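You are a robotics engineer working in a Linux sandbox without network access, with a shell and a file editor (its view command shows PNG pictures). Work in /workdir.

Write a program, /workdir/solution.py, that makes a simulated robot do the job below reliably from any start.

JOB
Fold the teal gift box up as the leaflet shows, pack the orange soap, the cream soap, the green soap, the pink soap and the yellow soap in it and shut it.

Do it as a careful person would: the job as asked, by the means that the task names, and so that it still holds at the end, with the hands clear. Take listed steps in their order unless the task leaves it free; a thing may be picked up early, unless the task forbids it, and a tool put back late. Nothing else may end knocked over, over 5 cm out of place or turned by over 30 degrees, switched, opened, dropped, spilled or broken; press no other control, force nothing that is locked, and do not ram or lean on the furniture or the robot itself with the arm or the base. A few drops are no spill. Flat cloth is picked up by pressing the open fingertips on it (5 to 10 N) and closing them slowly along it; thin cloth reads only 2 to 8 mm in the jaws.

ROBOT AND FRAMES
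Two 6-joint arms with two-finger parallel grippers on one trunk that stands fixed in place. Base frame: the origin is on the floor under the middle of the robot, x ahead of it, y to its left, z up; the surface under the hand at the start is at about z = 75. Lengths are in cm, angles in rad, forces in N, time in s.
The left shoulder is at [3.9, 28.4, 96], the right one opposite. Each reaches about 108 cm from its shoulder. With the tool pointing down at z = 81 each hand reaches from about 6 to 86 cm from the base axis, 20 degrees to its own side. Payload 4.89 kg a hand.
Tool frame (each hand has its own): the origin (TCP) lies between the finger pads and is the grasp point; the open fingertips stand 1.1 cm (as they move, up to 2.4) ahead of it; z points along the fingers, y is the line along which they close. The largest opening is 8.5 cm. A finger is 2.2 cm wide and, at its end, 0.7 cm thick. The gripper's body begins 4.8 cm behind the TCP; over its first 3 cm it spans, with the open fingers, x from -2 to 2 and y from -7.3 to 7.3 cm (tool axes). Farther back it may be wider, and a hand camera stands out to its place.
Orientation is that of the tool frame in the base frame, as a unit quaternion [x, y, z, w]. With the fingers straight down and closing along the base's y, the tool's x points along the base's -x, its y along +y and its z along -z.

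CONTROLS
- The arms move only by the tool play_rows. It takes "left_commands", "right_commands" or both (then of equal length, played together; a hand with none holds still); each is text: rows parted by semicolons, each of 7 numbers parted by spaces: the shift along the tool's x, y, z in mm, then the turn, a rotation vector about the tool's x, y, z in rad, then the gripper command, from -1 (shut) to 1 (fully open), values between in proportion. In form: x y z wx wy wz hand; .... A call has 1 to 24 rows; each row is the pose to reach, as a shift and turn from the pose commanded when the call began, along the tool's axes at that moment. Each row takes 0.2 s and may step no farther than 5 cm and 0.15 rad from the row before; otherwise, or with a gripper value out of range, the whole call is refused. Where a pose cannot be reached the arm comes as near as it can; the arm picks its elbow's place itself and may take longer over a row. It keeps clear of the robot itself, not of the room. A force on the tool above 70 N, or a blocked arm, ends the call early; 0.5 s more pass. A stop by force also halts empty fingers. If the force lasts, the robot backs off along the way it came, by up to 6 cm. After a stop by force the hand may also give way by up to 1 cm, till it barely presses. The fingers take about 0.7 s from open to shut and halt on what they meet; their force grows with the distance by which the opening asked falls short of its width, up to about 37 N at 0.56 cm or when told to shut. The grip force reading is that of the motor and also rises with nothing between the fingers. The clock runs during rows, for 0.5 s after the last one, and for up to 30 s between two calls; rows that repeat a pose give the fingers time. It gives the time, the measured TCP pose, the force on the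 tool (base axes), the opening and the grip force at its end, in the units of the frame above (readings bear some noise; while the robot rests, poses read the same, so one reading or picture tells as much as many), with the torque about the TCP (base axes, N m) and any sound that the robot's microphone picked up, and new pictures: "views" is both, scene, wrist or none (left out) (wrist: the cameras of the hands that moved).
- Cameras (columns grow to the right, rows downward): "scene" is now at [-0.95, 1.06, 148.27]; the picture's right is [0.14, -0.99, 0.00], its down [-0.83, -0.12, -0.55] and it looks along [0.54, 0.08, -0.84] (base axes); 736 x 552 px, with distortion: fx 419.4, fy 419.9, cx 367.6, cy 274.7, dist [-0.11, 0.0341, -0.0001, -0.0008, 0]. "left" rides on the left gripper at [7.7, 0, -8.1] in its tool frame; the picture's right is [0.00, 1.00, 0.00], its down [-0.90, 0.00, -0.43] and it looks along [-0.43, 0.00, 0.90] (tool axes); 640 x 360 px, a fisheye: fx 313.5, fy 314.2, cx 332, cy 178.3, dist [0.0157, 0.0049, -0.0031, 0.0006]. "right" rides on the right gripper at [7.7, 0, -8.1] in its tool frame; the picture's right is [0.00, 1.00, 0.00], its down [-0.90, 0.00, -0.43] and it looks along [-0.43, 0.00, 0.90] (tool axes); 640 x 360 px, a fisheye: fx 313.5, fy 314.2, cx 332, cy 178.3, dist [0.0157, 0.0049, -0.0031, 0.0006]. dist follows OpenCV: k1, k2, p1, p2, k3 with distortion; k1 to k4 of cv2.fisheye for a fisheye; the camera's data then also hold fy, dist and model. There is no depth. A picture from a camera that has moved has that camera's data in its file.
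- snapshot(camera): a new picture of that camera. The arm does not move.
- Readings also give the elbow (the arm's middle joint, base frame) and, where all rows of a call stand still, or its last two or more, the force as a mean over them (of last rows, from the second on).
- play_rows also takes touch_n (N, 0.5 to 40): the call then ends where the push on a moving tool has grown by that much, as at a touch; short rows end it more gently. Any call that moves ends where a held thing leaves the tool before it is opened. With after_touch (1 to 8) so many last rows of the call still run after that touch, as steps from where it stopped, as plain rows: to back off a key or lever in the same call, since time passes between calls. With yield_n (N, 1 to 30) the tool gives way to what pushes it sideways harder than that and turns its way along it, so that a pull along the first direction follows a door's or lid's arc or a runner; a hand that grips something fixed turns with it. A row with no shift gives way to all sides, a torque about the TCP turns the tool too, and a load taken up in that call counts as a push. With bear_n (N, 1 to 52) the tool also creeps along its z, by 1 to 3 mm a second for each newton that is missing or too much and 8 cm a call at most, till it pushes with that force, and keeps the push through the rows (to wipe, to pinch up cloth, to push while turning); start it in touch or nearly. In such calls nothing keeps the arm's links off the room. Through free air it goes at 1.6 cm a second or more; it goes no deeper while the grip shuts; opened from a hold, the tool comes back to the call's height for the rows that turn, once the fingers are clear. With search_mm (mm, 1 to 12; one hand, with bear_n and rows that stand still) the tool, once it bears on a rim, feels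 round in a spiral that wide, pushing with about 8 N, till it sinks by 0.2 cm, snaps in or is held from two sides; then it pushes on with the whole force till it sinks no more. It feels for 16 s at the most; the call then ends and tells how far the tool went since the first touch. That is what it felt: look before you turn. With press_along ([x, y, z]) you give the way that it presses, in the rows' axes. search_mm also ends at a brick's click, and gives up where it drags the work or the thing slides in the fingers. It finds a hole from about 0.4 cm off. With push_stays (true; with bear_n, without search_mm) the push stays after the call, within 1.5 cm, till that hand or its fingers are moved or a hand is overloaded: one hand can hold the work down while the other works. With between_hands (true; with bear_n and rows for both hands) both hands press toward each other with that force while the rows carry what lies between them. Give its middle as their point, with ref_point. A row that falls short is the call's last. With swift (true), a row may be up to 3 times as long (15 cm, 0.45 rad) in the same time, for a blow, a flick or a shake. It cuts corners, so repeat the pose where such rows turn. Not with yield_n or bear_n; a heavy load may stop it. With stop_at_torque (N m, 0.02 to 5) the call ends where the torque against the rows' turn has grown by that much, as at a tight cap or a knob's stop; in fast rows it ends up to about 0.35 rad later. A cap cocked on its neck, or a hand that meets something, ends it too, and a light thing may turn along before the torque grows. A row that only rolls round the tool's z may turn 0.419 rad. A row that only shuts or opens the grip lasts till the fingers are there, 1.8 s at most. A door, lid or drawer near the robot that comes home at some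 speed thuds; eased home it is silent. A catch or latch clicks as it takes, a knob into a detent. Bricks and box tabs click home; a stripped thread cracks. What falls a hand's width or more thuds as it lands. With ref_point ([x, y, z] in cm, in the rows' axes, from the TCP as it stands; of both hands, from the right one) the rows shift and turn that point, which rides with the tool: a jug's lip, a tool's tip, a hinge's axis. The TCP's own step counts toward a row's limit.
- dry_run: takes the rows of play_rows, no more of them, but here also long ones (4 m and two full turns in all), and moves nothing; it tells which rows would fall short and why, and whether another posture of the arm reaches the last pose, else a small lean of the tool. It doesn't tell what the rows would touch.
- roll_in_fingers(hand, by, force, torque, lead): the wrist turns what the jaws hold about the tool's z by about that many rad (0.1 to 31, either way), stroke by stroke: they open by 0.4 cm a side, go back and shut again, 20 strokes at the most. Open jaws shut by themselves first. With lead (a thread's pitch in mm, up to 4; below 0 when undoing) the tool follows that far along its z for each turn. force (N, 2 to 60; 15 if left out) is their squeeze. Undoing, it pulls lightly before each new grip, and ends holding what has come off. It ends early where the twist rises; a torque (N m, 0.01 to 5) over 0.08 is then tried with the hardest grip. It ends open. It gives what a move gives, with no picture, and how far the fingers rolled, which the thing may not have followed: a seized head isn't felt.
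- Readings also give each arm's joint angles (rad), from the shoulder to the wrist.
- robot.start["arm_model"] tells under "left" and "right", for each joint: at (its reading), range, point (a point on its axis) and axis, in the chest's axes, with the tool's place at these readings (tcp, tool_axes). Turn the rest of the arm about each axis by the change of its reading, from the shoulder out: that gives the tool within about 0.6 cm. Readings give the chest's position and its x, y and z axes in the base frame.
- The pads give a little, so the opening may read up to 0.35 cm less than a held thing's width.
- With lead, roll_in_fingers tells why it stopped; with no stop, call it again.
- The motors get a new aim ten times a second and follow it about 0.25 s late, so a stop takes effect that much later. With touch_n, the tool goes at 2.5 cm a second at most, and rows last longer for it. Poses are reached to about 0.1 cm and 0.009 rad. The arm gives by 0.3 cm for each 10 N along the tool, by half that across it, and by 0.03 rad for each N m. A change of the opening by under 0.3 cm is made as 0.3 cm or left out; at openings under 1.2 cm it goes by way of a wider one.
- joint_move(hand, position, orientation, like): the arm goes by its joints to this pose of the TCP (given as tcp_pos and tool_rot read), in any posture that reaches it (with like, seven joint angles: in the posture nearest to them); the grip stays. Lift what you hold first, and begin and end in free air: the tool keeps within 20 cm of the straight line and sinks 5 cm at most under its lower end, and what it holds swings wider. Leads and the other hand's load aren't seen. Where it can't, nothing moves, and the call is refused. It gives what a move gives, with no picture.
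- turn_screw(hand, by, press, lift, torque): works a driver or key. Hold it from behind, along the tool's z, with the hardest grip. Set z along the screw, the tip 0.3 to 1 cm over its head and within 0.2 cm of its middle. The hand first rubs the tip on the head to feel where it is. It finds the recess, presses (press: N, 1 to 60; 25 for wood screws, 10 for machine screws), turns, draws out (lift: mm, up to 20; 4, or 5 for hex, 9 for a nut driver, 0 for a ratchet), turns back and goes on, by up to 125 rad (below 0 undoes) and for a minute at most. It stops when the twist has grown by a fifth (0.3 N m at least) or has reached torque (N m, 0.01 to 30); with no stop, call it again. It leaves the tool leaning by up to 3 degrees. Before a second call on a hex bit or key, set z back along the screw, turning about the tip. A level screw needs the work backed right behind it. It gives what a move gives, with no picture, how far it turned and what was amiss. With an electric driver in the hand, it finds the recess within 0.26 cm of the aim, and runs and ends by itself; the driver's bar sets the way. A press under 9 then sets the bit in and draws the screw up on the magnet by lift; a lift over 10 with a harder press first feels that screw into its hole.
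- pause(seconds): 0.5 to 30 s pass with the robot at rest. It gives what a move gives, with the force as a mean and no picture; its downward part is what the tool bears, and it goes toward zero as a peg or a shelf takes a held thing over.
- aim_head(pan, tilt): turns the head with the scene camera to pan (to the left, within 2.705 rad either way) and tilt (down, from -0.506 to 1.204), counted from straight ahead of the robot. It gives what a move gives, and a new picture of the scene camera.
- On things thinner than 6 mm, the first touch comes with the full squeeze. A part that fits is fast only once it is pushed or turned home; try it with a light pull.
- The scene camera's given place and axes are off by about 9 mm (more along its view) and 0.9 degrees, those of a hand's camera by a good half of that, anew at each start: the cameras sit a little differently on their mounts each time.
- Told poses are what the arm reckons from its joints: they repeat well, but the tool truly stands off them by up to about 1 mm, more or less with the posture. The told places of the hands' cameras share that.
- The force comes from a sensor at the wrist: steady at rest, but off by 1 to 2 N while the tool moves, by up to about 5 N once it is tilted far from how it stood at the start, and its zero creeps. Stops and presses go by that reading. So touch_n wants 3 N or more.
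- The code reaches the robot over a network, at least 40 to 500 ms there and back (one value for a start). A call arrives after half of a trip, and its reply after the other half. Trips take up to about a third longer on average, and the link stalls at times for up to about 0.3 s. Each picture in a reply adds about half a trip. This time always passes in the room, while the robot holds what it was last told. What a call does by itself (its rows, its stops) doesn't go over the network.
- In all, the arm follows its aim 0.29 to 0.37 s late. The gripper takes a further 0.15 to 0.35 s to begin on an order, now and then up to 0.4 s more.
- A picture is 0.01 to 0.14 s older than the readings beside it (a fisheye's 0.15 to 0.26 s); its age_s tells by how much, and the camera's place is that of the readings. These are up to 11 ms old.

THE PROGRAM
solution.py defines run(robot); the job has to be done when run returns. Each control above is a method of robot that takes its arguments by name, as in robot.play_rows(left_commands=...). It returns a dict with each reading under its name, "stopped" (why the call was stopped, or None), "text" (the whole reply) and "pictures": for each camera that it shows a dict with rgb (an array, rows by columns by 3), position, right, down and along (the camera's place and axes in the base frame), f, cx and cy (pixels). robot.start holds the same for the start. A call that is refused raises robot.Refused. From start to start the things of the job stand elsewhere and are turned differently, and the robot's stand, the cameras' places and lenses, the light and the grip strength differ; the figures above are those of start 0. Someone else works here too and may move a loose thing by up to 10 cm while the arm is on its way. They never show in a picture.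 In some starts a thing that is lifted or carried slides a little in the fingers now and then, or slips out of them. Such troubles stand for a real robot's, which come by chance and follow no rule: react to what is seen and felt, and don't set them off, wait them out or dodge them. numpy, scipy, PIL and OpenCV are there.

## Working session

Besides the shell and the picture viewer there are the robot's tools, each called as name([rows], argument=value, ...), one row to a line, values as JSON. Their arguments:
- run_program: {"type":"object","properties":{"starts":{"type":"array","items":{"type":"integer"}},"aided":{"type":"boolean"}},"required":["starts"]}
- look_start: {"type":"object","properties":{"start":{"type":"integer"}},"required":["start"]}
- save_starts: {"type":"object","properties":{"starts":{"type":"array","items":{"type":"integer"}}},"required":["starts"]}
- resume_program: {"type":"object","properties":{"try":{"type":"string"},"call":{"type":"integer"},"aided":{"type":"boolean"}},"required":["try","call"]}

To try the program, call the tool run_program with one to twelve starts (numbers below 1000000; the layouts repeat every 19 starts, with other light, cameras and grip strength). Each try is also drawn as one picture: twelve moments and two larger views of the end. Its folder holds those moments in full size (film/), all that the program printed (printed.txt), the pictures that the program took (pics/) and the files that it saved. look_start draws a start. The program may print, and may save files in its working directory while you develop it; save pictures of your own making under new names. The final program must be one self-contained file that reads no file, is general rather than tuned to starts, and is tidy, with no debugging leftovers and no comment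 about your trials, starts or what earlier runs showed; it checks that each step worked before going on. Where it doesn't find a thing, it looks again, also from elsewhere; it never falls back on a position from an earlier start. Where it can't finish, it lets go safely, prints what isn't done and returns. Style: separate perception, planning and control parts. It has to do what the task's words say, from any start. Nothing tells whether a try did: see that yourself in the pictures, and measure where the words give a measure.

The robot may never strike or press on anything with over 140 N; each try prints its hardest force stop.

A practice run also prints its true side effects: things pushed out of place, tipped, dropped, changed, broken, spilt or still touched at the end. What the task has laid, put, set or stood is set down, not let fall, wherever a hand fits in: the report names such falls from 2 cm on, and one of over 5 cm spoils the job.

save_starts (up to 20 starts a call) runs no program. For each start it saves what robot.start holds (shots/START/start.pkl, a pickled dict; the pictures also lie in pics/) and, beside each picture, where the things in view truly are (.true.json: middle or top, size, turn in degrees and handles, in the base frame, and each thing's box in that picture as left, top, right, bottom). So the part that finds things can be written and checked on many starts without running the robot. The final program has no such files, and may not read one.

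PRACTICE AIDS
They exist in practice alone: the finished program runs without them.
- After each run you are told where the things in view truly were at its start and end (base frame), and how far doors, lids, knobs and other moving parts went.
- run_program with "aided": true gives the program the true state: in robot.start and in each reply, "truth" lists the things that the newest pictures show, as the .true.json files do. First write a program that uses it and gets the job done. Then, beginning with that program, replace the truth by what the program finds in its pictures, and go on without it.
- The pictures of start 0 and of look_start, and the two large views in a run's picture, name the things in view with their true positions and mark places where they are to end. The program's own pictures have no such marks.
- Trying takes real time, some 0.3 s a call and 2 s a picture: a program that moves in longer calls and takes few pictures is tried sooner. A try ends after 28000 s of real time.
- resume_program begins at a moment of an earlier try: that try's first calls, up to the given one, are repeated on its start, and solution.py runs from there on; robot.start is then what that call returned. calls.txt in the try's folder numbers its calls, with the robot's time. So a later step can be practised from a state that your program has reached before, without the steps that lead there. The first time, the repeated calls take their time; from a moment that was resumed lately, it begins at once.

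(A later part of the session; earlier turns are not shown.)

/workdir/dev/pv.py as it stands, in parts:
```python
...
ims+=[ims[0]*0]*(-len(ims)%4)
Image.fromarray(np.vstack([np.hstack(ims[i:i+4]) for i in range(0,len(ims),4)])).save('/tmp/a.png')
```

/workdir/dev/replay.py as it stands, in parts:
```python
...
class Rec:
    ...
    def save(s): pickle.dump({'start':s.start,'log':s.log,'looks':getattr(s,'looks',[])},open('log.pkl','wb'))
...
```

run_program(starts=[57,58,59,60,61,62,63,64,69,70,72,73])

```text
start 57: the program ran to its end; ended at 1014 s after 412 calls; force stops 0; side effects: none; picture: runs/063_start57/film.png
truly, at the start (base frame, cm): teal gift box middle [44.2, 20.7, 75.1], turned 11.0 degrees; orange soap middle [43.0, -23.6, 76.8], turned -16.0 degrees; teal gift box inside top [44.1, 20.9, 75.3], turned 11.0 degrees; cream soap middle [53.8, -23.0, 76.8], turned -23.0 degrees; green soap middle [45.6, -16.0, 76.8], turned -21.0 degrees; pink soap middle [56.4, -15.5, 76.8], turned -14.0 degrees; yellow soap middle [48.2, -8.4, 76.8], turned -18.0 degrees; teal gift box right side middle [57.0, 23.2, 75.1], turned to 0.0 degrees (shut 90.0, open 0.0); clothes peg middle [63.2, -52.7, 86.0], turned -89.0 degrees; teal gift box right front ear middle [59.0, 12.6, 75.1], turned to -0.0 degrees (shut 90.0, open 0.0); clothes peg jaw middle [62.2, -52.8, 86.0], turned to -0.0 degrees (shut 0.0, open 18.0); teal gift box right back ear middle [55.0, 33.5, 75.1], turned to 0.0 degrees (shut 90.0, open 0.0); clothes peg middle [59.4, -52.9, 86.0], turned -91.0 degrees; clothes peg jaw middle [58.3, -52.9, 86.0], turned to -0.0 degrees (shut 0.0, open 18.0); clothes peg middle [54.9, -52.9, 86.0], turned -92.0 degrees; clothes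 peg jaw middle [53.9, -52.9, 86.0], turned to -0.0 degrees (shut 0.0, open 18.0)
truly, at the end (base frame, cm): teal gift box inside top [44.5, 21.2, 75.3], turned -105.0 degrees; teal gift box right lid wing middle [41.9, 11.3, 77.8], turned to 87.8 degrees (shut 90.0, open 0.0); teal gift box right side middle [41.6, 10.9, 77.6], turned to 89.4 degrees (shut 90.0, open 0.0); teal gift box left side middle [47.1, 31.6, 77.6], turned to 89.5 degrees (shut 90.0, open 0.0); teal gift box left lid wing middle [47.2, 31.1, 77.8], turned to 87.8 degrees (shut 90.0, open 0.0); teal gift box lid middle [44.8, 21.1, 79.6], turned to 92.1 degrees (shut 90.0, open 0.0); teal gift box wall top middle [36.7, 23.3, 79.9], turned to 91.6 degrees (shut 90.0, open 0.0); teal gift box front wall middle [36.4, 23.4, 77.6], turned to 89.4 degrees (shut 90.0, open 0.0); teal gift box inner wall middle [37.1, 23.2, 77.6], turned to 87.5 degrees (shut 90.0, open 0.0); teal gift box lid flap middle [37.4, 23.1, 77.3], turned to 88.1 degrees (shut 90.0, open 0.0); teal gift box back wall middle [52.2, 19.2, 77.6], turned to 90.4 degrees (shut 90.0, open 0.0); soap board middle [50.3, -17.6, 75.4], turned -19.0 degrees; gift box leaflet middle [76.7, 52.6, 88.3], turned -80.0 degrees
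truly, parts that move: teal gift box right side turns from 90 (shut) to 0 (open) degrees: 0 at the start, 0 to 146.4 on the way, 89.4 at the end; teal gift box right front ear turns from 90 (shut) to 0 (open) degrees: -0 at the start, -27.9 to 149.2 on the way, 89.6 at the end; clothes peg jaw turns from 0 (shut) to 18 (open) degrees: -0 at the start, -0 to -0 on the way, -0 at the end; teal gift box right back ear turns from 90 (shut) to 0 (open) degrees: 0 at the start, -27.9 to 151.2 on the way, 89.9 at the end; clothes peg jaw turns from 0 (shut) to 18 (open) degrees: -0 at the start, -0 to -0 on the way, -0 at the end; clothes peg jaw turns from 0 (shut) to 18 (open) degrees: -0 at the start, -0 to -0 on the way, -0 at the end; teal gift box back wall turns from 90 (shut) to 0 (open) degrees: -0 at the start, -0.4 to 90.6 on the way, 90.4 at the end; teal gift box front wall turns from 90 (shut) to 0 (open) degrees: -0 at the start, -0 to 90.6 on the way, 89.4 at the end
The box is folded, packed and shut.

start 58: the program ran to its end; ended at 936 s after 400 calls; force stops 0; side effects: none; picture: runs/063_start58/film.png
truly, at the start (base frame, cm): teal gift box middle [53.2, 6.0, 75.1], turned -110.0 degrees; orange soap middle [53.0, -18.6, 76.8], turned -99.0 degrees; teal gift box inside top [53.4, 6.0, 75.3], turned -110.0 degrees; cream soap middle [54.8, -29.2, 76.8], turned -106.0 degrees; green soap middle [60.8, -20.3, 76.8], turned -104.0 degrees; pink soap middle [62.6, -30.9, 76.8], turned -97.0 degrees; yellow soap middle [68.6, -22.0, 76.8], turned -101.0 degrees; teal gift box left side middle [57.7, 18.3, 75.1], turned to 0.0 degrees (shut 90.0, open 0.0); teal gift box left front ear middle [47.5, 22.0, 75.1], turned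 to -0.0 degrees (shut 90.0, open 0.0); clothes peg jaw middle [58.9, -52.9, 86.0], turned to -0.0 degrees (shut 0.0, open 18.0); clothes peg middle [56.1, -52.9, 86.0], turned -89.0 degrees; clothes peg jaw middle [55.0, -52.9, 86.0], turned to -0.0 degrees (shut 0.0, open 18.0); clothes peg middle [59.9, -52.9, 86.0], turned -92.0 degrees; teal gift box front wall middle [43.3, 9.6, 75.1], turned to -0.0 degrees (shut 90.0, open 0.0); clothes peg jaw middle [63.3, -52.9, 86.0], turned to -0.0 degrees (shut 0.0, open 18.0); clothes peg middle [64.4, -52.9, 86.0], turned -91.0 degrees
truly, at the end (base frame, cm): teal gift box inside top [46.3, 12.1, 75.3], turned -102.0 degrees; teal gift box right lid wing middle [44.3, 2.0, 77.8], turned to 87.8 degrees (shut 90.0, open 0.0); teal gift box right side middle [44.0, 1.7, 77.6], turned to 89.6 degrees (shut 90.0, open 0.0); teal gift box left side middle [48.3, 22.6, 77.6], turned to 89.5 degrees (shut 90.0, open 0.0); teal gift box left lid wing middle [48.5, 22.1, 77.8], turned to 87.8 degrees (shut 90.0, open 0.0); teal gift box lid middle [46.6, 12.0, 79.6], turned to 92.1 degrees (shut 90.0, open 0.0); teal gift box wall top middle [38.5, 13.7, 80.0], turned to 82.2 degrees (shut 90.0, open 0.0); teal gift box inner wall middle [38.8, 13.7, 77.7], turned to 96.9 degrees (shut 90.0, open 0.0); teal gift box front wall middle [38.1, 13.8, 77.6], turned to 89.4 degrees (shut 90.0, open 0.0); teal gift box lid flap middle [39.2, 13.6, 77.3], turned to 88.1 degrees (shut 90.0, open 0.0); teal gift box back wall middle [54.1, 10.5, 77.6], turned to 90.3 degrees (shut 90.0, open 0.0); soap board middle [59.7, -25.2, 75.4], turned -102.0 degrees; gift box leaflet middle [70.8, 54.9, 88.3], turned -88.0 degrees
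truly, parts that move: teal gift box left side turns from 90 (shut) to 0 (open) degrees: 0 at the start, 0 to 145.2 on the way, 89.5 at the end; teal gift box left front ear turns from 90 (shut) to 0 (open) degrees: -0 at the start, -25.3 to 151.2 on the way, 89.6 at the end; clothes peg jaw turns from 0 (shut) to 18 (open) degrees: -0 at the start, -0 to -0 on the way, -0 at the end; clothes peg jaw turns from 0 (shut) to 18 (open) degrees: -0 at the start, -0 to -0 on the way, -0 at the end; teal gift box front wall turns from 90 (shut) to 0 (open) degrees: -0 at the start, -0 to 91.2 on the way, 89.4 at the end; clothes peg jaw turns from 0 (shut) to 18 (open) degrees: -0 at the start, -0 to -0 on the way, -0 at the end; teal gift box wall top turns from 90 (shut) to 0 (open) degrees: -0 at the start, -0 to 82.3 on the way, 82.2 at the end; teal gift box inner wall turns from 90 (shut) to 0 (open) degrees: -0 at the start, -0 to 122.2 on the way, 96.9 at the end
The box is folded, packed and shut.

start 59: the program ran to its end; ended at 1061 s after 449 calls; force stops 0; side effects: none; picture: runs/063_start59/film.png
truly, at the start (base frame, cm): teal gift box middle [53.9, 23.8, 75.1], turned -124.0 degrees; orange soap middle [45.1, -6.1, 76.8], turned 180.0 degrees; teal gift box inside top [54.0, 23.7, 75.3], turned -124.0 degrees; cream soap middle [34.9, -9.5, 76.8], turned 173.0 degrees; green soap middle [44.7, -14.1, 76.8], turned 175.0 degrees; pink soap middle [34.4, -17.5, 76.8], turned -178.0 degrees; yellow soap middle [44.2, -22.1, 76.8], turned 178.0 degrees; clothes peg middle [54.9, -42.9, 86.0], turned -92.0 degrees; clothes peg jaw middle [53.8, -42.9, 86.0], turned to -0.0 degrees (shut 0.0, open 18.0); clothes peg jaw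 middle [58.3, -43.0, 86.0], turned to -0.0 degrees (shut 0.0, open 18.0); clothes peg middle [51.1, -42.9, 86.0], turned -89.0 degrees; clothes peg middle [59.3, -42.9, 86.0], turned -91.0 degrees; clothes peg jaw middle [50.0, -42.9, 86.0], turned to -0.0 degrees (shut 0.0, open 18.0); clothes peg jaw middle [62.1, -42.8, 86.0], turned to -0.0 degrees (shut 0.0, open 18.0); clothes peg middle [63.2, -42.8, 86.0], turned -89.0 degrees; teal gift box back wall middle [62.7, 17.9, 75.1], turned to -0.0 degrees (shut 90.0, open 0.0)
truly, at the end (base frame, cm): teal gift box inside top [41.6, 18.0, 75.3], turned -101.0 degrees; teal gift box right lid wing middle [39.7, 7.9, 77.8], turned to 87.8 degrees (shut 90.0, open 0.0); teal gift box right side middle [39.4, 7.6, 77.6], turned to 89.6 degrees (shut 90.0, open 0.0); teal gift box left side middle [43.5, 28.5, 77.6], turned to 89.5 degrees (shut 90.0, open 0.0); teal gift box left lid wing middle [43.7, 28.1, 77.8], turned to 87.8 degrees (shut 90.0, open 0.0); teal gift box wall top middle [33.7, 19.6, 79.9], turned to 91.9 degrees (shut 90.0, open 0.0); teal gift box lid middle [41.9, 18.0, 79.6], turned to 92.3 degrees (shut 90.0, open 0.0); teal gift box front wall middle [33.4, 19.6, 77.6], turned to 89.4 degrees (shut 90.0, open 0.0); teal gift box inner wall middle [34.1, 19.5, 77.6], turned to 87.2 degrees (shut 90.0, open 0.0); teal gift box lid flap middle [34.4, 19.4, 77.3], turned to 87.9 degrees (shut 90.0, open 0.0); teal gift box back wall middle [49.4, 16.5, 77.6], turned to 90.2 degrees (shut 90.0, open 0.0); soap board middle [39.7, -13.8, 75.4], turned 177.0 degrees
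truly, parts that move: clothes peg jaw turns from 0 (shut) to 18 (open) degrees: -0 at the start, -0 to -0 on the way, -0 at the end; clothes peg jaw turns from 0 (shut) to 18 (open) degrees: -0 at the start, -0 to -0 on the way, -0 at the end; clothes peg jaw turns from 0 (shut) to 18 (open) degrees: -0 at the start, -0 to -0 on the way, -0 at the end; clothes peg jaw turns from 0 (shut) to 18 (open) degrees: -0 at the start, -0 to -0 on the way, -0 at the end; teal gift box back wall turns from 90 (shut) to 0 (open) degrees: -0 at the start, -0.4 to 90.6 on the way, 90.2 at the end; clothes peg jaw turns from 0 (shut) to 18 (open) degrees: -0 at the start, -0 to -0 on the way, -0 at the end; clothes peg jaw turns from 0 (shut) to 18 (open) degrees: -0 at the start, -0 to -0 on the way, -0 at the end; teal gift box left side turns from 90 (shut) to 0 (open) degrees: 0 at the start, 0 to 147 on the way, 89.5 at the end
Trying again: stopped in row 9 (right hand): the held thing left the tool; the commanded pose is now the measured one
The box is folded, packed and shut.

start 60: the program ran to its end; ended at 1029 s after 424 calls; force stops 0; side effects: none; picture: runs/063_start60/film.png
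truly, at the start (base frame, cm): teal gift box middle [36.9, 13.6, 75.1], turned -82.0 degrees; orange soap middle [40.9, -17.4, 76.8], turned -54.0 degrees; teal gift box inside top [37.1, 13.6, 75.3], turned -82.0 degrees; cream soap middle [49.8, -23.6, 76.8], turned -61.0 degrees; green soap middle [47.6, -13.0, 76.8], turned -59.0 degrees; pink soap middle [56.5, -19.2, 76.8], turned -52.0 degrees; yellow soap middle [54.3, -8.6, 76.8], turned -56.0 degrees; clothes peg middle [58.2, -42.8, 86.0], turned -89.0 degrees; clothes peg jaw middle [57.1, -42.8, 86.0], turned to -0.0 degrees (shut 0.0, open 18.0); clothes peg middle [54.3, -42.9, 86.0], turned -91.0 degrees; clothes peg jaw middle [53.3, -43.0, 86.0], turned to -0.0 degrees (shut 0.0, open 18.0); clothes peg middle [49.9, -42.9, 86.0], turned -92.0 degrees; clothes peg jaw middle [48.8, -42.9, 86.0], turned to -0.0 degrees (shut 0.0, open 18.0); clothes peg middle [46.1, -42.9, 86.0], turned -89.0 degrees; clothes peg jaw middle [45.0, -42.9, 86.0], turned to -0.0 degrees (shut 0.0, open 18.0); teal gift box lid flap middle [66.9, 17.6, 75.1], turned to 0.0 degrees (shut 90.0, open 0.0)
truly, at the end (base frame, cm): teal gift box inside top [43.2, 16.8, 75.3], turned -95.0 degrees; teal gift box right lid wing middle [42.4, 6.6, 77.8], turned to 87.8 degrees (shut 90.0, open 0.0); teal gift box right side middle [42.1, 6.2, 77.6], turned to 89.7 degrees (shut 90.0, open 0.0); teal gift box left side middle [43.9, 27.4, 77.6], turned to 89.7 degrees (shut 90.0, open 0.0); teal gift box left lid wing middle [44.1, 27.0, 77.8], turned to 87.8 degrees (shut 90.0, open 0.0); teal gift box wall top middle [35.2, 17.5, 79.9], turned to 94.3 degrees (shut 90.0, open 0.0); teal gift box lid middle [43.5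, 16.8, 79.6], turned to 92.1 degrees (shut 90.0, open 0.0); teal gift box front wall middle [34.9, 17.5, 77.6], turned to 89.4 degrees (shut 90.0, open 0.0); teal gift box inner wall middle [35.6, 17.4, 77.5], turned to 84.8 degrees (shut 90.0, open 0.0); teal gift box lid flap middle [35.9, 17.4, 77.3], turned to 88.1 degrees (shut 90.0, open 0.0); teal gift box back wall middle [51.1, 16.1, 77.6], turned to 90.3 degrees (shut 90.0, open 0.0); soap board middle [50.4, -17.2, 75.4], turned -57.0 degrees; gift box leaflet middle [68.0, 57.7, 88.3], turned -100.0 degrees
truly, parts that move: clothes peg jaw turns from 0 (shut) to 18 (open) degrees: -0 at the start, -0 to -0 on the way, -0 at the end; clothes peg jaw turns from 0 (shut) to 18 (open) degrees: -0 at the start, -0 to -0 on the way, -0 at the end; clothes peg jaw turns from 0 (shut) to 18 (open) degrees: -0 at the start, -0 to -0 on the way, -0 at the end; clothes peg jaw turns from 0 (shut) to 18 (open) degrees: -0 at the start, -0 to -0 on the way, -0 at the end; teal gift box lid flap turns from 90 (shut) to 0 (open) degrees: 0 at the start, 0 to 146 on the way, 88.1 at the end; teal gift box back wall turns from 90 (shut) to 0 (open) degrees: -0 at the start, -0.3 to 90.6 on the way, 90.3 at the end; clothes peg jaw turns from 0 (shut) to 18 (open) degrees: -0 at the start, -0 to -0 on the way, -0 at the end; clothes peg jaw turns from 0 (shut) to 18 (open) degrees: -0 at the start, -0 to -0 on the way, -0 at the end
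The box is folded, packed and shut.

start 61: the program ran to its end; ended at 1071 s after 376 calls; force stops 0; side effects: none; picture: runs/063_start61/film.png
truly, at the start (base frame, cm): teal gift box middle [47.3, 5.0, 75.1], turned -92.0 degrees; orange soap middle [43.2, -36.1, 76.8], turned 4.0 degrees; teal gift box inside top [47.4, 4.9, 75.3], turned -92.0 degrees; cream soap middle [53.1, -32.0, 76.8], turned -3.0 degrees; green soap middle [43.1, -28.1, 76.8], turned -1.0 degrees; pink soap middle [53.0, -24.0, 76.8], turned 6.0 degrees; yellow soap middle [43.0, -20.1, 76.8], turned 2.0 degrees; clothes peg jaw middle [55.0, -57.9, 86.0], turned to -0.0 degrees (shut 0.0, open 18.0); clothes peg middle [56.1, -57.9, 86.0], turned -89.0 degrees; clothes peg jaw middle [58.9, -57.9, 86.0], turned to -0.0 degrees (shut 0.0, open 18.0); clothes peg middle [59.9, -57.9, 86.0], turned -92.0 degrees; clothes peg jaw middle [53.8, -66.9, 86.0], turned to -0.0 degrees (shut 0.0, open 18.0); clothes peg middle [54.9, -66.8, 86.0], turned -85.0 degrees; clothes peg jaw middle [63.3, -57.9, 86.0], turned to -0.0 degrees (shut 0.0, open 18.0); clothes peg middle [64.4, -57.9, 86.0], turned -91.0 degrees; clothes peg jaw middle [58.2, -66.5, 86.0], turned to -0.0 degrees (shut 0.0, open 18.0)
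truly, at the end (base frame, cm): teal gift box inside top [44.6, 2.9, 75.3], turned -91.0 degrees; teal gift box right lid wing middle [44.6, -7.4, 77.8], turned to 87.8 degrees (shut 90.0, open 0.0); teal gift box right side middle [44.3, -7.7, 77.6], turned to 89.5 degrees (shut 90.0, open 0.0); teal gift box left side middle [44.6, 13.6, 77.6], turned to 89.5 degrees (shut 90.0, open 0.0); teal gift box left lid wing middle [44.9, 13.2, 77.8], turned to 87.8 degrees (shut 90.0, open 0.0); teal gift box wall top middle [36.6, 3.0, 80.0], turned to 89.5 degrees (shut 90.0, open 0.0); teal gift box lid middle [45.0, 2.9, 79.6], turned to 92.6 degrees (shut 90.0, open 0.0); teal gift box front wall middle [36.3, 3.0, 77.6], turned to 89.4 degrees (shut 90.0, open 0.0); teal gift box inner wall middle [37.0, 3.0, 77.6], turned to 89.6 degrees (shut 90.0, open 0.0); teal gift box lid flap middle [37.3, 3.0, 77.3], turned to 87.5 degrees (shut 90.0, open 0.0); teal gift box back wall middle [52.6, 2.8, 77.6], turned to 89.9 degrees (shut 90.0, open 0.0); soap board middle [48.1, -28.1, 75.4], turned 1.0 degrees
truly, parts that move: clothes peg jaw turns from 0 (shut) to 18 (open) degrees: -0 at the start, -0 to -0 on the way, -0 at the end; clothes peg jaw turns from 0 (shut) to 18 (open) degrees: -0 at the start, -0 to -0 on the way, -0 at the end; clothes peg jaw turns from 0 (shut) to 18 (open) degrees: -0 at the start, -0 to -0 on the way, -0 at the end; clothes peg jaw turns from 0 (shut) to 18 (open) degrees: -0 at the start, -0 to -0 on the way, -0 at the end; clothes peg jaw turns from 0 (shut) to 18 (open) degrees: -0 at the start, -0 to -0 on the way, -0 at the end; teal gift box back wall turns from 90 (shut) to 0 (open) degrees: -0 at the start, -0.2 to 90.5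 on the way, 89.9 at the end; teal gift box left side turns from 90 (shut) to 0 (open) degrees: 0 at the start, 0 to 146.5 on the way, 89.5 at the end; teal gift box right side turns from 90 (shut) to 0 (open) degrees: 0 at the start, 0 to 146.4 on the way, 89.5 at the end
The box is folded, packed and shut.

start 62: the program ran to its end; ended at 1042 s after 413 calls; force stops 0; side effects: none; picture: runs/063_start62/film.png
truly, at the start (base frame, cm): teal gift box middle [51.8, 30.5, 75.1], turned -8.0 degrees; orange soap middle [62.4, -10.7, 76.8], turned 180.0 degrees; teal gift box inside top [51.8, 30.7, 75.3], turned -8.0 degrees; cream soap middle [52.2, -14.1, 76.8], turned 173.0 degrees; green soap middle [62.0, -18.7, 76.8], turned 175.0 degrees; pink soap middle [51.8, -22.1, 76.8], turned -178.0 degrees; yellow soap middle [61.5, -26.7, 76.8], turned 178.0 degrees; teal gift box right side middle [64.7, 28.7, 75.1], turned to 0.0 degrees (shut 90.0, open 0.0); soap board middle [57.0, -18.4, 75.4], turned 177.0 degrees; teal gift box right front ear middle [63.2, 18.0, 75.1], turned to -0.0 degrees (shut 90.0, open 0.0); teal gift box right back ear middle [66.1, 39.1, 75.1], turned to 0.0 degrees (shut 90.0, open 0.0); gift box leaflet middle [81.6, 48.5, 88.3], turned -78.0 degrees; teal gift box front wall middle [50.3, 20.0, 75.1], turned to -0.0 degrees (shut 90.0, open 0.0); clothes peg jaw middle [55.0, -47.9, 86.0], turned to -0.0 degrees (shut 0.0, open 18.0); clothes peg middle [56.1, -47.9, 86.0], turned -89.0 degrees; clothes peg jaw middle [58.8, -47.9, 86.0], turned to -0.0 degrees (shut 0.0, open 18.0)
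truly, at the end (base frame, cm): teal gift box inside top [47.7, 22.7, 75.3], turned -110.0 degrees; teal gift box right lid wing middle [44.3, 13.0, 77.8], turned to 87.8 degrees (shut 90.0, open 0.0); teal gift box right side middle [44.0, 12.7, 77.6], turned to 89.7 degrees (shut 90.0, open 0.0); teal gift box left side middle [51.2, 32.8, 77.6], turned to 89.5 degrees (shut 90.0, open 0.0); teal gift box left lid wing middle [51.2, 32.4, 77.8], turned to 87.8 degrees (shut 90.0, open 0.0); teal gift box lid middle [48.0, 22.6, 79.6], turned to 92.1 degrees (shut 90.0, open 0.0); teal gift box wall top middle [40.2, 25.4, 80.0], turned to 86.9 degrees (shut 90.0, open 0.0); teal gift box front wall middle [39.9, 25.5, 77.6], turned to 89.4 degrees (shut 90.0, open 0.0); teal gift box inner wall middle [40.5, 25.3, 77.6], turned to 92.3 degrees (shut 90.0, open 0.0); teal gift box lid flap middle [40.8, 25.2, 77.3], turned to 88.2 degrees (shut 90.0, open 0.0); teal gift box back wall middle [55.2, 20.1, 77.6], turned to 90.4 degrees (shut 90.0, open 0.0); soap board middle [57.0, -18.4, 75.4], turned 177.0 degrees; gift box leaflet middle [81.6, 48.5, 88.3], turned -78.0 degrees
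truly, parts that move: teal gift box right side turns from 90 (shut) to 0 (open) degrees: 0 at the start, 0 to 144.7 on the way, 89.7 at the end; teal gift box right front ear turns from 90 (shut) to 0 (open) degrees: -0 at the start, -24 to 150.8 on the way, 89.6 at the end; teal gift box right back ear turns from 90 (shut) to 0 (open) degrees: 0 at the start, -23.9 to 151.4 on the way, 90 at the end; teal gift box front wall turns from 90 (shut) to 0 (open) degrees: -0 at the start, -0 to 90.7 on the way, 89.4 at the end; clothes peg jaw turns from 0 (shut) to 18 (open) degrees: -0 at the start, -0 to -0 on the way, -0 at the end; clothes peg jaw turns from 0 (shut) to 18 (open) degrees: -0 at the start, -0 to -0 on the way, -0 at the end; teal gift box wall top turns from 90 (shut) to 0 (open) degrees: -0 at the start, -0 to 97.7 on the way, 86.9 at the end; teal gift box left side turns from 90 (shut) to 0 (open) degrees: 0 at the start, 0 to 145.4 on the way, 89.5 at the end
The box is folded, packed and shut.

start 63: the program ran to its end; ended at 930 s after 386 calls; force stops 0; side effects: none; picture: runs/063_start63/film.png
truly, at the start (base frame, cm): teal gift box middle [47.8, 18.1, 75.1], turned -105.0 degrees; orange soap middle [37.9, -8.5, 76.8], turned -112.0 degrees; teal gift box inside top [47.9, 18.1, 75.3], turned -105.0 degrees; cream soap middle [37.4, -19.3, 76.8], turned -119.0 degrees; green soap middle [45.1, -11.8, 76.8], turned -117.0 degrees; pink soap middle [44.6, -22.6, 76.8], turned -110.0 degrees; yellow soap middle [52.4, -15.1, 76.8], turned -114.0 degrees; clothes peg middle [59.4, -42.9, 86.0], turned -91.0 degrees; clothes peg jaw middle [62.2, -42.8, 86.0], turned to -0.0 degrees (shut 0.0, open 18.0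); clothes peg jaw middle [58.3, -42.9, 86.0], turned to -0.0 degrees (shut 0.0, open 18.0); clothes peg middle [63.2, -42.7, 86.0], turned -89.0 degrees; clothes peg middle [54.9, -42.9, 86.0], turned -92.0 degrees; clothes peg jaw middle [53.9, -42.9, 86.0], turned to -0.0 degrees (shut 0.0, open 18.0); clothes peg middle [51.1, -42.9, 86.0], turned -89.0 degrees; clothes peg jaw middle [50.0, -42.9, 86.0], turned to -0.0 degrees (shut 0.0, open 18.0); clothes peg middle [60.7, -51.9, 86.0], turned -81.0 degrees
truly, at the end (base frame, cm): teal gift box inside top [40.2, 15.3, 75.3], turned -96.0 degrees; teal gift box right lid wing middle [39.2, 5.0, 77.8], turned to 87.8 degrees (shut 90.0, open 0.0); teal gift box right side middle [38.9, 4.7, 77.6], turned to 89.7 degrees (shut 90.0, open 0.0); teal gift box left side middle [41.1, 25.9, 77.6], turned to 89.5 degrees (shut 90.0, open 0.0); teal gift box left lid wing middle [41.3, 25.5, 77.8], turned to 87.8 degrees (shut 90.0, open 0.0); teal gift box wall top middle [32.2, 16.1, 80.0], turned to 89.0 degrees (shut 90.0, open 0.0); teal gift box lid middle [40.5, 15.2, 79.6], turned to 92.1 degrees (shut 90.0, open 0.0); teal gift box front wall middle [31.9, 16.1, 77.6], turned to 89.4 degrees (shut 90.0, open 0.0); teal gift box inner wall middle [32.6, 16.0, 77.6], turned to 90.1 degrees (shut 90.0, open 0.0); teal gift box lid flap middle [32.9, 16.0, 77.3], turned to 88.2 degrees (shut 90.0, open 0.0); teal gift box back wall middle [48.1, 14.5, 77.6], turned to 90.4 degrees (shut 90.0, open 0.0); soap board middle [43.1, -16.4, 75.4], turned -115.0 degrees
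truly, parts that move: clothes peg jaw turns from 0 (shut) to 18 (open) degrees: -0 at the start, -0 to -0 on the way, -0 at the end; clothes peg jaw turns from 0 (shut) to 18 (open) degrees: -0 at the start, -0 to -0 on the way, -0 at the end; clothes peg jaw turns from 0 (shut) to 18 (open) degrees: -0 at the start, -0 to -0 on the way, -0 at the end; clothes peg jaw turns from 0 (shut) to 18 (open) degrees: -0 at the start, -0 to -0 on the way, -0 at the end; clothes peg jaw turns from 0 (shut) to 18 (open) degrees: -0 at the start, -0 to -0 on the way, -0 at the end; clothes peg jaw turns from 0 (shut) to 18 (open) degrees: -0 at the start, -0 to -0 on the way, -0 at the end; teal gift box back wall turns from 90 (shut) to 0 (open) degrees: -0 at the start, -0.3 to 90.6 on the way, 90.4 at the end; teal gift box left side turns from 90 (shut) to 0 (open) degrees: 0 at the start, 0 to 145.2 on the way, 89.5 at the end
Trying again: stopped in row 4 (right hand): the held thing left the tool; the commanded pose is now the measured one
The box is folded, packed and shut.

start 64: the program ran to its end; ended at 987 s after 388 calls; force stops 0; side effects: none; picture: runs/063_start64/film.png
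truly, at the start (base frame, cm): teal gift box middle [48.8, 6.1, 75.1], turned -81.0 degrees; orange soap middle [43.3, -37.9, 76.8], turned -21.0 degrees; teal gift box inside top [48.9, 6.1, 75.3], turned -81.0 degrees; cream soap middle [54.0, -38.2, 76.8], turned -28.0 degrees; green soap middle [46.5, -30.5, 76.8], turned -26.0 degrees; pink soap middle [57.2, -30.9, 76.8], turned -19.0 degrees; yellow soap middle [49.6, -23.2, 76.8], turned -23.0 degrees; clothes peg jaw middle [48.9, -57.9, 86.0], turned to -0.0 degrees (shut 0.0, open 18.0); clothes peg middle [46.1, -57.9, 86.0], turned -89.0 degrees; clothes peg middle [49.9, -57.9, 86.0], turned -92.0 degrees; clothes peg jaw middle [45.0, -57.9, 86.0], turned to -0.0 degrees (shut 0.0, open 18.0); clothes peg jaw middle [53.3, -57.9, 86.0], turned to -0.0 degrees (shut 0.0, open 18.0); clothes peg middle [54.4, -57.9, 86.0], turned -91.0 degrees; clothes peg jaw middle [57.2, -57.8, 86.0], turned to -0.0 degrees (shut 0.0, open 18.0); clothes peg middle [58.2, -57.8, 86.0], turned -89.0 degrees; clothes peg jaw middle [48.2, -66.5, 86.0], turned to -0.0 degrees (shut 0.0, open 18.0)
truly, at the end (base frame, cm): teal gift box inside top [35.9, 4.4, 75.3], turned -91.0 degrees; teal gift box right lid wing middle [35.8, -5.8, 77.8], turned to 87.7 degrees (shut 90.0, open 0.0); teal gift box right side middle [35.6, -6.2, 77.6], turned to 89.5 degrees (shut 90.0, open 0.0); teal gift box left side middle [36.0, 15.1, 77.6], turned to 89.5 degrees (shut 90.0, open 0.0); teal gift box left lid wing middle [36.2, 14.7, 77.8], turned to 87.8 degrees (shut 90.0, open 0.0); teal gift box wall top middle [27.9, 4.6, 80.0], turned to 87.1 degrees (shut 90.0, open 0.0); teal gift box lid middle [36.3, 4.4,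 79.6], turned to 92.5 degrees (shut 90.0, open 0.0); teal gift box front wall middle [27.6, 4.6, 77.6], turned to 89.4 degrees (shut 90.0, open 0.0); teal gift box inner wall middle [28.3, 4.6, 77.6], turned to 92.0 degrees (shut 90.0, open 0.0); teal gift box lid flap middle [28.6, 4.6, 77.3], turned to 87.7 degrees (shut 90.0, open 0.0); teal gift box back wall middle [43.9, 4.3, 77.6], turned to 90.0 degrees (shut 90.0, open 0.0); soap board middle [51.0, -32.5, 75.4], turned -24.0 degrees
truly, parts that move: clothes peg jaw turns from 0 (shut) to 18 (open) degrees: -0 at the start, -0 to -0 on the way, -0 at the end; clothes peg jaw turns from 0 (shut) to 18 (open) degrees: -0 at the start, -0 to -0 on the way, -0 at the end; clothes peg jaw turns from 0 (shut) to 18 (open) degrees: -0 at the start, -0 to -0 on the way, -0 at the end; clothes peg jaw turns from 0 (shut) to 18 (open) degrees: -0 at the start, -0 to -0 on the way, -0 at the end; clothes peg jaw turns from 0 (shut) to 18 (open) degrees: -0 at the start, -0 to -0 on the way, -0 at the end; teal gift box back wall turns from 90 (shut) to 0 (open) degrees: -0 at the start, -0.4 to 90 on the way, 90 at the end; teal gift box left side turns from 90 (shut) to 0 (open) degrees: 0 at the start, 0 to 147 on the way, 89.5 at the end; teal gift box right side turns from 90 (shut) to 0 (open) degrees: 0 at the start, 0 to 145.7 on the way, 89.5 at the end
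The box is folded, packed and shut.

start 69: the program ran to its end; ended at 1020 s after 414 calls; force stops 0; side effects: none; picture: runs/063_start69/film.png
truly, at the start (base frame, cm): teal gift box middle [53.6, 17.4, 75.1], turned -109.0 degrees; orange soap middle [56.3, -10.0, 76.8], turned 154.0 degrees; teal gift box inside top [53.8, 17.4, 75.3], turned -109.0 degrees; cream soap middle [45.6, -8.6, 76.8], turned 147.0 degrees; green soap middle [52.4, -17.0, 76.8], turned 149.0 degrees; pink soap middle [41.7, -15.6, 76.8], turned 156.0 degrees; yellow soap middle [48.5, -23.9, 76.8], turned 152.0 degrees; soap board middle [48.0, -14.5, 75.4], turned 151.0 degrees; teal gift box left back ear middle [67.8, 26.3, 75.1], turned to 0.0 degrees (shut 90.0, open 0.0); teal gift box left side middle [57.9, 29.8, 75.1], turned to 0.0 degrees (shut 90.0, open 0.0); clothes peg jaw middle [55.0, -42.9, 86.0], turned to -0.0 degrees (shut 0.0, open 18.0); clothes peg middle [56.1, -42.9, 86.0], turned -89.0 degrees; clothes peg jaw middle [58.8, -42.9, 86.0], turned to -0.0 degrees (shut 0.0, open 18.0); clothes peg middle [59.9, -42.9, 86.0], turned -92.0 degrees; teal gift box back wall middle [63.6, 14.0, 75.1], turned to -0.0 degrees (shut 90.0, open 0.0); clothes peg jaw middle [63.3, -43.0, 86.0], turned to -0.0 degrees (shut 0.0, open 18.0)
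truly, at the end (base frame, cm): teal gift box inside top [47.8, 24.3, 75.3], turned -110.0 degrees; teal gift box right lid wing middle [44.3, 14.6, 77.8], turned to 87.8 degrees (shut 90.0, open 0.0); teal gift box right side middle [44.0, 14.3, 77.6], turned to 89.7 degrees (shut 90.0, open 0.0); teal gift box left side middle [51.2, 34.4, 77.6], turned to 89.5 degrees (shut 90.0, open 0.0); teal gift box left lid wing middle [51.3, 33.9, 77.8], turned to 87.8 degrees (shut 90.0, open 0.0); teal gift box wall top middle [40.2, 27.0, 80.0], turned to 82.7 degrees (shut 90.0, open 0.0); teal gift box lid middle [48.0, 24.2, 79.6], turned to 92.0 degrees (shut 90.0, open 0.0); teal gift box inner wall middle [40.6, 26.9, 77.7], turned to 96.4 degrees (shut 90.0, open 0.0); teal gift box front wall middle [39.9, 27.1, 77.6], turned to 89.4 degrees (shut 90.0, open 0.0); teal gift box lid flap middle [40.9, 26.7, 77.3], turned to 88.4 degrees (shut 90.0, open 0.0); teal gift box back wall middle [55.3, 21.6, 77.6], turned to 90.5 degrees (shut 90.0, open 0.0); soap board middle [48.0, -14.5, 75.4], turned 151.0 degrees; gift box leaflet middle [76.1, 63.1, 88.3], turned -94.0 degrees
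truly, parts that move: teal gift box left back ear turns from 90 (shut) to 0 (open) degrees: 0 at the start, -22.7 to 153.6 on the way, 91.4 at the end; teal gift box left side turns from 90 (shut) to 0 (open) degrees: 0 at the start, 0 to 144.2 on the way, 89.5 at the end; clothes peg jaw turns from 0 (shut) to 18 (open) degrees: -0 at the start, -0 to -0 on the way, -0 at the end; clothes peg jaw turns from 0 (shut) to 18 (open) degrees: -0 at the start, -0 to -0 on the way, -0 at the end; teal gift box back wall turns from 90 (shut) to 0 (open) degrees: -0 at the start, -0.8 to 90.5 on the way, 90.5 at the end; clothes peg jaw turns from 0 (shut) to 18 (open) degrees: -0 at the start, -0 to -0 on the way, -0 at the end; teal gift box left front ear turns from 90 (shut) to 0 (open) degrees: -0 at the start, -22.7 to 150.2 on the way, 89.6 at the end; teal gift box front wall turns from 90 (shut) to 0 (open) degrees: -0 at the start, -0 to 91.8 on the way, 89.4 at the end
The box is folded, packed and shut.

start 70: the program ran to its end; ended at 1058 s after 395 calls; force stops 0; side effects: none; picture: runs/063_start70/film.png
truly, at the start (base frame, cm): teal gift box middle [41.7, 23.3, 75.1], turned -104.0 degrees; orange soap middle [58.7, -10.3, 76.8], turned -180.0 degrees; teal gift box inside top [41.9, 23.3, 75.3], turned -104.0 degrees; cream soap middle [48.5, -13.8, 76.8], turned 173.0 degrees; green soap middle [58.3, -18.3, 76.8], turned 175.0 degrees; pink soap middle [48.1, -21.8, 76.8], turned -178.0 degrees; yellow soap middle [57.9, -26.3, 76.8], turned 178.0 degrees; clothes peg jaw middle [53.8, -42.9, 86.0], turned to -0.0 degrees (shut 0.0, open 18.0); clothes peg middle [54.9, -42.9, 86.0], turned -92.0 degrees; clothes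 peg middle [51.1, -42.9, 86.0], turned -89.0 degrees; clothes peg jaw middle [50.0, -42.9, 86.0], turned to -0.0 degrees (shut 0.0, open 18.0); clothes peg jaw middle [58.3, -43.0, 86.0], turned to -0.0 degrees (shut 0.0, open 18.0); clothes peg middle [59.3, -42.9, 86.0], turned -91.0 degrees; clothes peg jaw middle [62.1, -42.8, 86.0], turned to -0.0 degrees (shut 0.0, open 18.0); clothes peg middle [63.2, -42.8, 86.0], turned -89.0 degrees; teal gift box left lid wing middle [65.0, 29.8, 75.1], turned to 0.0 degrees (shut 90.0, open 0.0)
truly, at the end (base frame, cm): teal gift box inside top [46.2, 24.3, 75.3], turned -110.0 degrees; teal gift box right lid wing middle [42.7, 14.6, 77.8], turned to 87.8 degrees (shut 90.0, open 0.0); teal gift box right side middle [42.3, 14.3, 77.6], turned to 89.8 degrees (shut 90.0, open 0.0); teal gift box left side middle [49.7, 34.3, 77.6], turned to 89.5 degrees (shut 90.0, open 0.0); teal gift box left lid wing middle [49.8, 33.9, 77.8], turned to 87.7 degrees (shut 90.0, open 0.0); teal gift box wall top middle [38.7, 27.0, 80.0], turned to 88.2 degrees (shut 90.0, open 0.0); teal gift box lid middle [46.5, 24.2, 79.6], turned to 92.1 degrees (shut 90.0, open 0.0); teal gift box front wall middle [38.4, 27.2, 77.6], turned to 89.4 degrees (shut 90.0, open 0.0); teal gift box inner wall middle [39.0, 26.9, 77.6], turned to 90.9 degrees (shut 90.0, open 0.0); teal gift box lid flap middle [39.3, 26.8, 77.3], turned to 88.1 degrees (shut 90.0, open 0.0); teal gift box back wall middle [53.7, 21.5, 77.6], turned to 90.3 degrees (shut 90.0, open 0.0); gift box leaflet middle [66.3, 63.7, 88.3], turned -84.0 degrees; soap board middle [53.3, -18.1, 75.4], turned 177.0 degrees
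truly, parts that move: clothes peg jaw turns from 0 (shut) to 18 (open) degrees: -0 at the start, -0 to -0 on the way, -0 at the end; clothes peg jaw turns from 0 (shut) to 18 (open) degrees: -0 at the start, -0 to -0 on the way, -0 at the end; clothes peg jaw turns from 0 (shut) to 18 (open) degrees: -0 at the start, -0 to -0 on the way, -0 at the end; clothes peg jaw turns from 0 (shut) to 18 (open) degrees: -0 at the start, -0 to -0 on the way, -0 at the end; teal gift box left lid wing turns from 90 (shut) to 0 (open) degrees: 0 at the start, 0 to 91.5 on the way, 87.7 at the end; teal gift box left side turns from 90 (shut) to 0 (open) degrees: 0 at the start, 0 to 146.4 on the way, 89.5 at the end; clothes peg jaw turns from 0 (shut) to 18 (open) degrees: -0 at the start, -0 to -0 on the way, -0 at the end; clothes peg jaw turns from 0 (shut) to 18 (open) degrees: -0 at the start, -0 to -0 on the way, -0 at the end
The box is folded, packed and shut.

start 72: the program ran to its end; ended at 980 s after 419 calls; force stops 0; side effects: none; picture: runs/063_start72/film.png
truly, at the start (base frame, cm): teal gift box middle [45.1, 22.2, 75.1], turned -104.0 degrees; orange soap middle [60.0, -5.3, 76.8], turned 161.0 degrees; teal gift box inside top [45.3, 22.2, 75.3], turned -104.0 degrees; cream soap middle [49.2, -5.2, 76.8], turned 154.0 degrees; green soap middle [56.9, -12.7, 76.8], turned 156.0 degrees; pink soap middle [46.2, -12.6, 76.8], turned 163.0 degrees; yellow soap middle [53.9, -20.1, 76.8], turned 159.0 degrees; teal gift box lid middle [65.1, 17.1, 75.1], turned to 0.0 degrees (shut 90.0, open 0.0); soap board middle [52.3, -10.8, 75.4], turned 158.0 degrees; teal gift box back wall middle [55.4, 19.6, 75.1], turned to -0.0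 degrees (shut 90.0, open 0.0); teal gift box left lid wing middle [68.4, 28.7, 75.1], turned to 0.0 degrees (shut 90.0, open 0.0); teal gift box left back ear middle [58.6, 32.2, 75.1], turned to 0.0 degrees (shut 90.0, open 0.0); clothes peg jaw middle [53.8, -42.9, 86.0], turned to -0.0 degrees (shut 0.0, open 18.0); clothes peg middle [54.9, -42.9, 86.0], turned -92.0 degrees; clothes peg middle [51.1, -42.9, 86.0], turned -89.0 degrees; teal gift box lid flap middle [74.4, 14.7, 75.1], turned to 0.0 degrees (shut 90.0, open 0.0)
truly, at the end (base frame, cm): teal gift box inside top [43.4, 23.9, 75.3], turned -101.0 degrees; teal gift box right lid wing middle [41.5, 13.8, 77.8], turned to 87.8 degrees (shut 90.0, open 0.0); teal gift box right side middle [41.2, 13.5, 77.6], turned to 89.5 degrees (shut 90.0, open 0.0); teal gift box left side middle [45.2, 34.4, 77.6], turned to 89.5 degrees (shut 90.0, open 0.0); teal gift box left lid wing middle [45.4, 34.0, 77.8], turned to 87.8 degrees (shut 90.0, open 0.0); teal gift box wall top middle [35.5, 25.5, 80.0], turned to 90.1 degrees (shut 90.0, open 0.0); teal gift box lid middle [43.7, 23.9, 79.6], turned to 92.1 degrees (shut 90.0, open 0.0); teal gift box front wall middle [35.2, 25.5, 77.6], turned to 89.4 degrees (shut 90.0, open 0.0); teal gift box inner wall middle [35.9, 25.4, 77.6], turned to 89.0 degrees (shut 90.0, open 0.0); teal gift box lid flap middle [36.2, 25.3, 77.3], turned to 88.1 degrees (shut 90.0, open 0.0); teal gift box back wall middle [51.2, 22.4, 77.6], turned to 90.3 degrees (shut 90.0, open 0.0); soap board middle [52.3, -10.8, 75.4], turned 158.0 degrees; gift box leaflet middle [71.7, 60.9, 88.3], turned -97.0 degrees
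truly, parts that move: teal gift box lid turns from 90 (shut) to 0 (open) degrees: 0 at the start, -3 to 92.1 on the way, 92.1 at the end; teal gift box back wall turns from 90 (shut) to 0 (open) degrees: -0 at the start, -0.1 to 90.6 on the way, 90.3 at the end; teal gift box left lid wing turns from 90 (shut) to 0 (open) degrees: 0 at the start, 0 to 94.3 on the way, 87.8 at the end; teal gift box left back ear turns from 90 (shut) to 0 (open) degrees: 0 at the start, -27.9 to 151.5 on the way, 90.2 at the end; clothes peg jaw turns from 0 (shut) to 18 (open) degrees: -0 at the start, -0 to -0 on the way, -0 at the end; teal gift box lid flap turns from 90 (shut) to 0 (open) degrees: 0 at the start, 0 to 140.7 on the way, 88.1 at the end; clothes peg jaw turns from 0 (shut) to 18 (open) degrees: -0 at the start, -0 to -0 on the way, -0 at the end; teal gift box right side turns from 90 (shut) to 0 (open) degrees: 0 at the start, 0 to 146.4 on the way, 89.5 at the end
The box is folded, packed and shut.

start 73: the program ran to its end; ended at 1025 s after 416 calls; force stops 0; side effects: none; picture: runs/063_start73/film.png
truly, at the start (base frame, cm): teal gift box middle [34.9, 16.6, 75.1], turned -91.0 degrees; orange soap middle [56.6, -9.6, 76.8], turned 157.0 degrees; teal gift box inside top [35.1, 16.6, 75.3], turned -91.0 degrees; cream soap middle [45.8, -8.8, 76.8], turned 150.0 degrees; green soap middle [53.1, -16.8, 76.8], turned 152.0 degrees; pink soap middle [42.4, -16.0, 76.8], turned 159.0 degrees; yellow soap middle [49.6, -24.0, 76.8], turned 155.0 degrees; clothes peg middle [58.2, -42.8, 86.0], turned -89.0 degrees; clothes peg jaw middle [57.1, -42.8, 86.0], turned to -0.0 degrees (shut 0.0, open 18.0); clothes peg middle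 [54.3, -42.9, 86.0], turned -91.0 degrees; clothes peg jaw middle [53.3, -43.0, 86.0], turned to -0.0 degrees (shut 0.0, open 18.0); clothes peg middle [49.9, -42.9, 86.0], turned -92.0 degrees; clothes peg jaw middle [48.8, -42.9, 86.0], turned to -0.0 degrees (shut 0.0, open 18.0); clothes peg middle [46.1, -42.9, 86.0], turned -89.0 degrees; clothes peg middle [59.4, -51.7, 86.0], turned -98.0 degrees; small orange t-shirt middle [82.9, -19.6, 78.6], its own corners (two of the hem, then the upper outer ends) [[91.5, -18.2, 75.6], [83.7, -20.0, 75.5], [78.1, -9.7, 75.5], [88.6, -27.0, 75.5]], the middle of its top edge [73.9, -16.8, 75.6], 21% lying open
truly, at the end (base frame, cm): teal gift box inside top [44.7, 22.6, 75.3], turned -104.0 degrees; teal gift box right lid wing middle [42.3, 12.6, 77.8], turned to 87.8 degrees (shut 90.0, open 0.0); teal gift box right side middle [42.0, 12.3, 77.6], turned to 89.6 degrees (shut 90.0, open 0.0); teal gift box left side middle [47.1, 33.0, 77.6], turned to 89.5 degrees (shut 90.0, open 0.0); teal gift box left lid wing middle [47.3, 32.5, 77.8], turned to 87.8 degrees (shut 90.0, open 0.0); teal gift box wall top middle [36.9, 24.5, 80.0], turned to 88.0 degrees (shut 90.0, open 0.0); teal gift box lid middle [45.0, 22.5, 79.6], turned to 92.3 degrees (shut 90.0, open 0.0); teal gift box front wall middle [36.6, 24.6, 77.6], turned to 89.4 degrees (shut 90.0, open 0.0); teal gift box inner wall middle [37.3, 24.4, 77.6], turned to 91.2 degrees (shut 90.0, open 0.0); teal gift box lid flap middle [37.7, 24.3, 77.3], turned to 87.9 degrees (shut 90.0, open 0.0); teal gift box back wall middle [52.5, 20.6, 77.6], turned to 90.1 degrees (shut 90.0, open 0.0); soap board middle [48.6, -14.6, 75.4], turned 154.0 degrees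; gift box leaflet middle [68.0, 63.7, 88.3], turned -84.0 degrees
truly, parts that move: clothes peg jaw turns from 0 (shut) to 18 (open) degrees: -0 at the start, -0 to -0 on the way, -0 at the end; clothes peg jaw turns from 0 (shut) to 18 (open) degrees: -0 at the start, -0 to -0 on the way, -0 at the end; clothes peg jaw turns from 0 (shut) to 18 (open) degrees: -0 at the start, -0 to -0 on the way, -0 at the end; clothes peg jaw turns from 0 (shut) to 18 (open) degrees: -0 at the start, -0 to -0 on the way, -0 at the end; clothes peg jaw turns from 0 (shut) to 18 (open) degrees: -0 at the start, -0 to -0 on the way, -0 at the end; clothes peg jaw turns from 0 (shut) to 18 (open) degrees: -0 at the start, -0 to -0 on the way, -0 at the end; teal gift box back wall turns from 90 (shut) to 0 (open) degrees: -0 at the start, -0.2 to 90.6 on the way, 90.1 at the end; teal gift box right side turns from 90 (shut) to 0 (open) degrees: 0 at the start, 0 to 146.5 on the way, 89.6 at the end
Trying again: stopped in row 7 (right hand): the held thing left the tool; the commanded pose is now the measured one
The box is folded, packed and shut.
```

```bash
cd /workdir/dev; cp ../solution.py /tmp/solution_063.py; cp -r ../src /tmp/src_063; cat > chk.py <<'E'
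"""chk.py tag: per try, the right camera's last picture of the open box and its last of all"""
import sys,glob,cv2,numpy as np
from PIL import Image
ims=[]
for d in sorted(glob.glob(f'/workdir/runs/{sys.argv[1]}_start*')):
    R=sorted(glob.glob(d+'/pics/*_right.png')); pair=[]
    for f in (R[-3],R[-1]):
        im=cv2.resize(np.array(Image.open(f).convert('RGB')),(400,225),interpolation=cv2.INTER_AREA)
        ims.append(cv2.putText(im,d.split('start')[1]+' '+f.split('/')[-1][:3],(4,16),0,.6,(255,255,255),2))
ims+=[ims[0]*0]*(-len(ims)%4)
Image.fromarray(np.vstack([np.hstack(ims[i:i+4]) for i in range(0,len(ims),4)])).save('/tmp/a.png')
E
python3 chk.py 063
```

```text
(no output)
```

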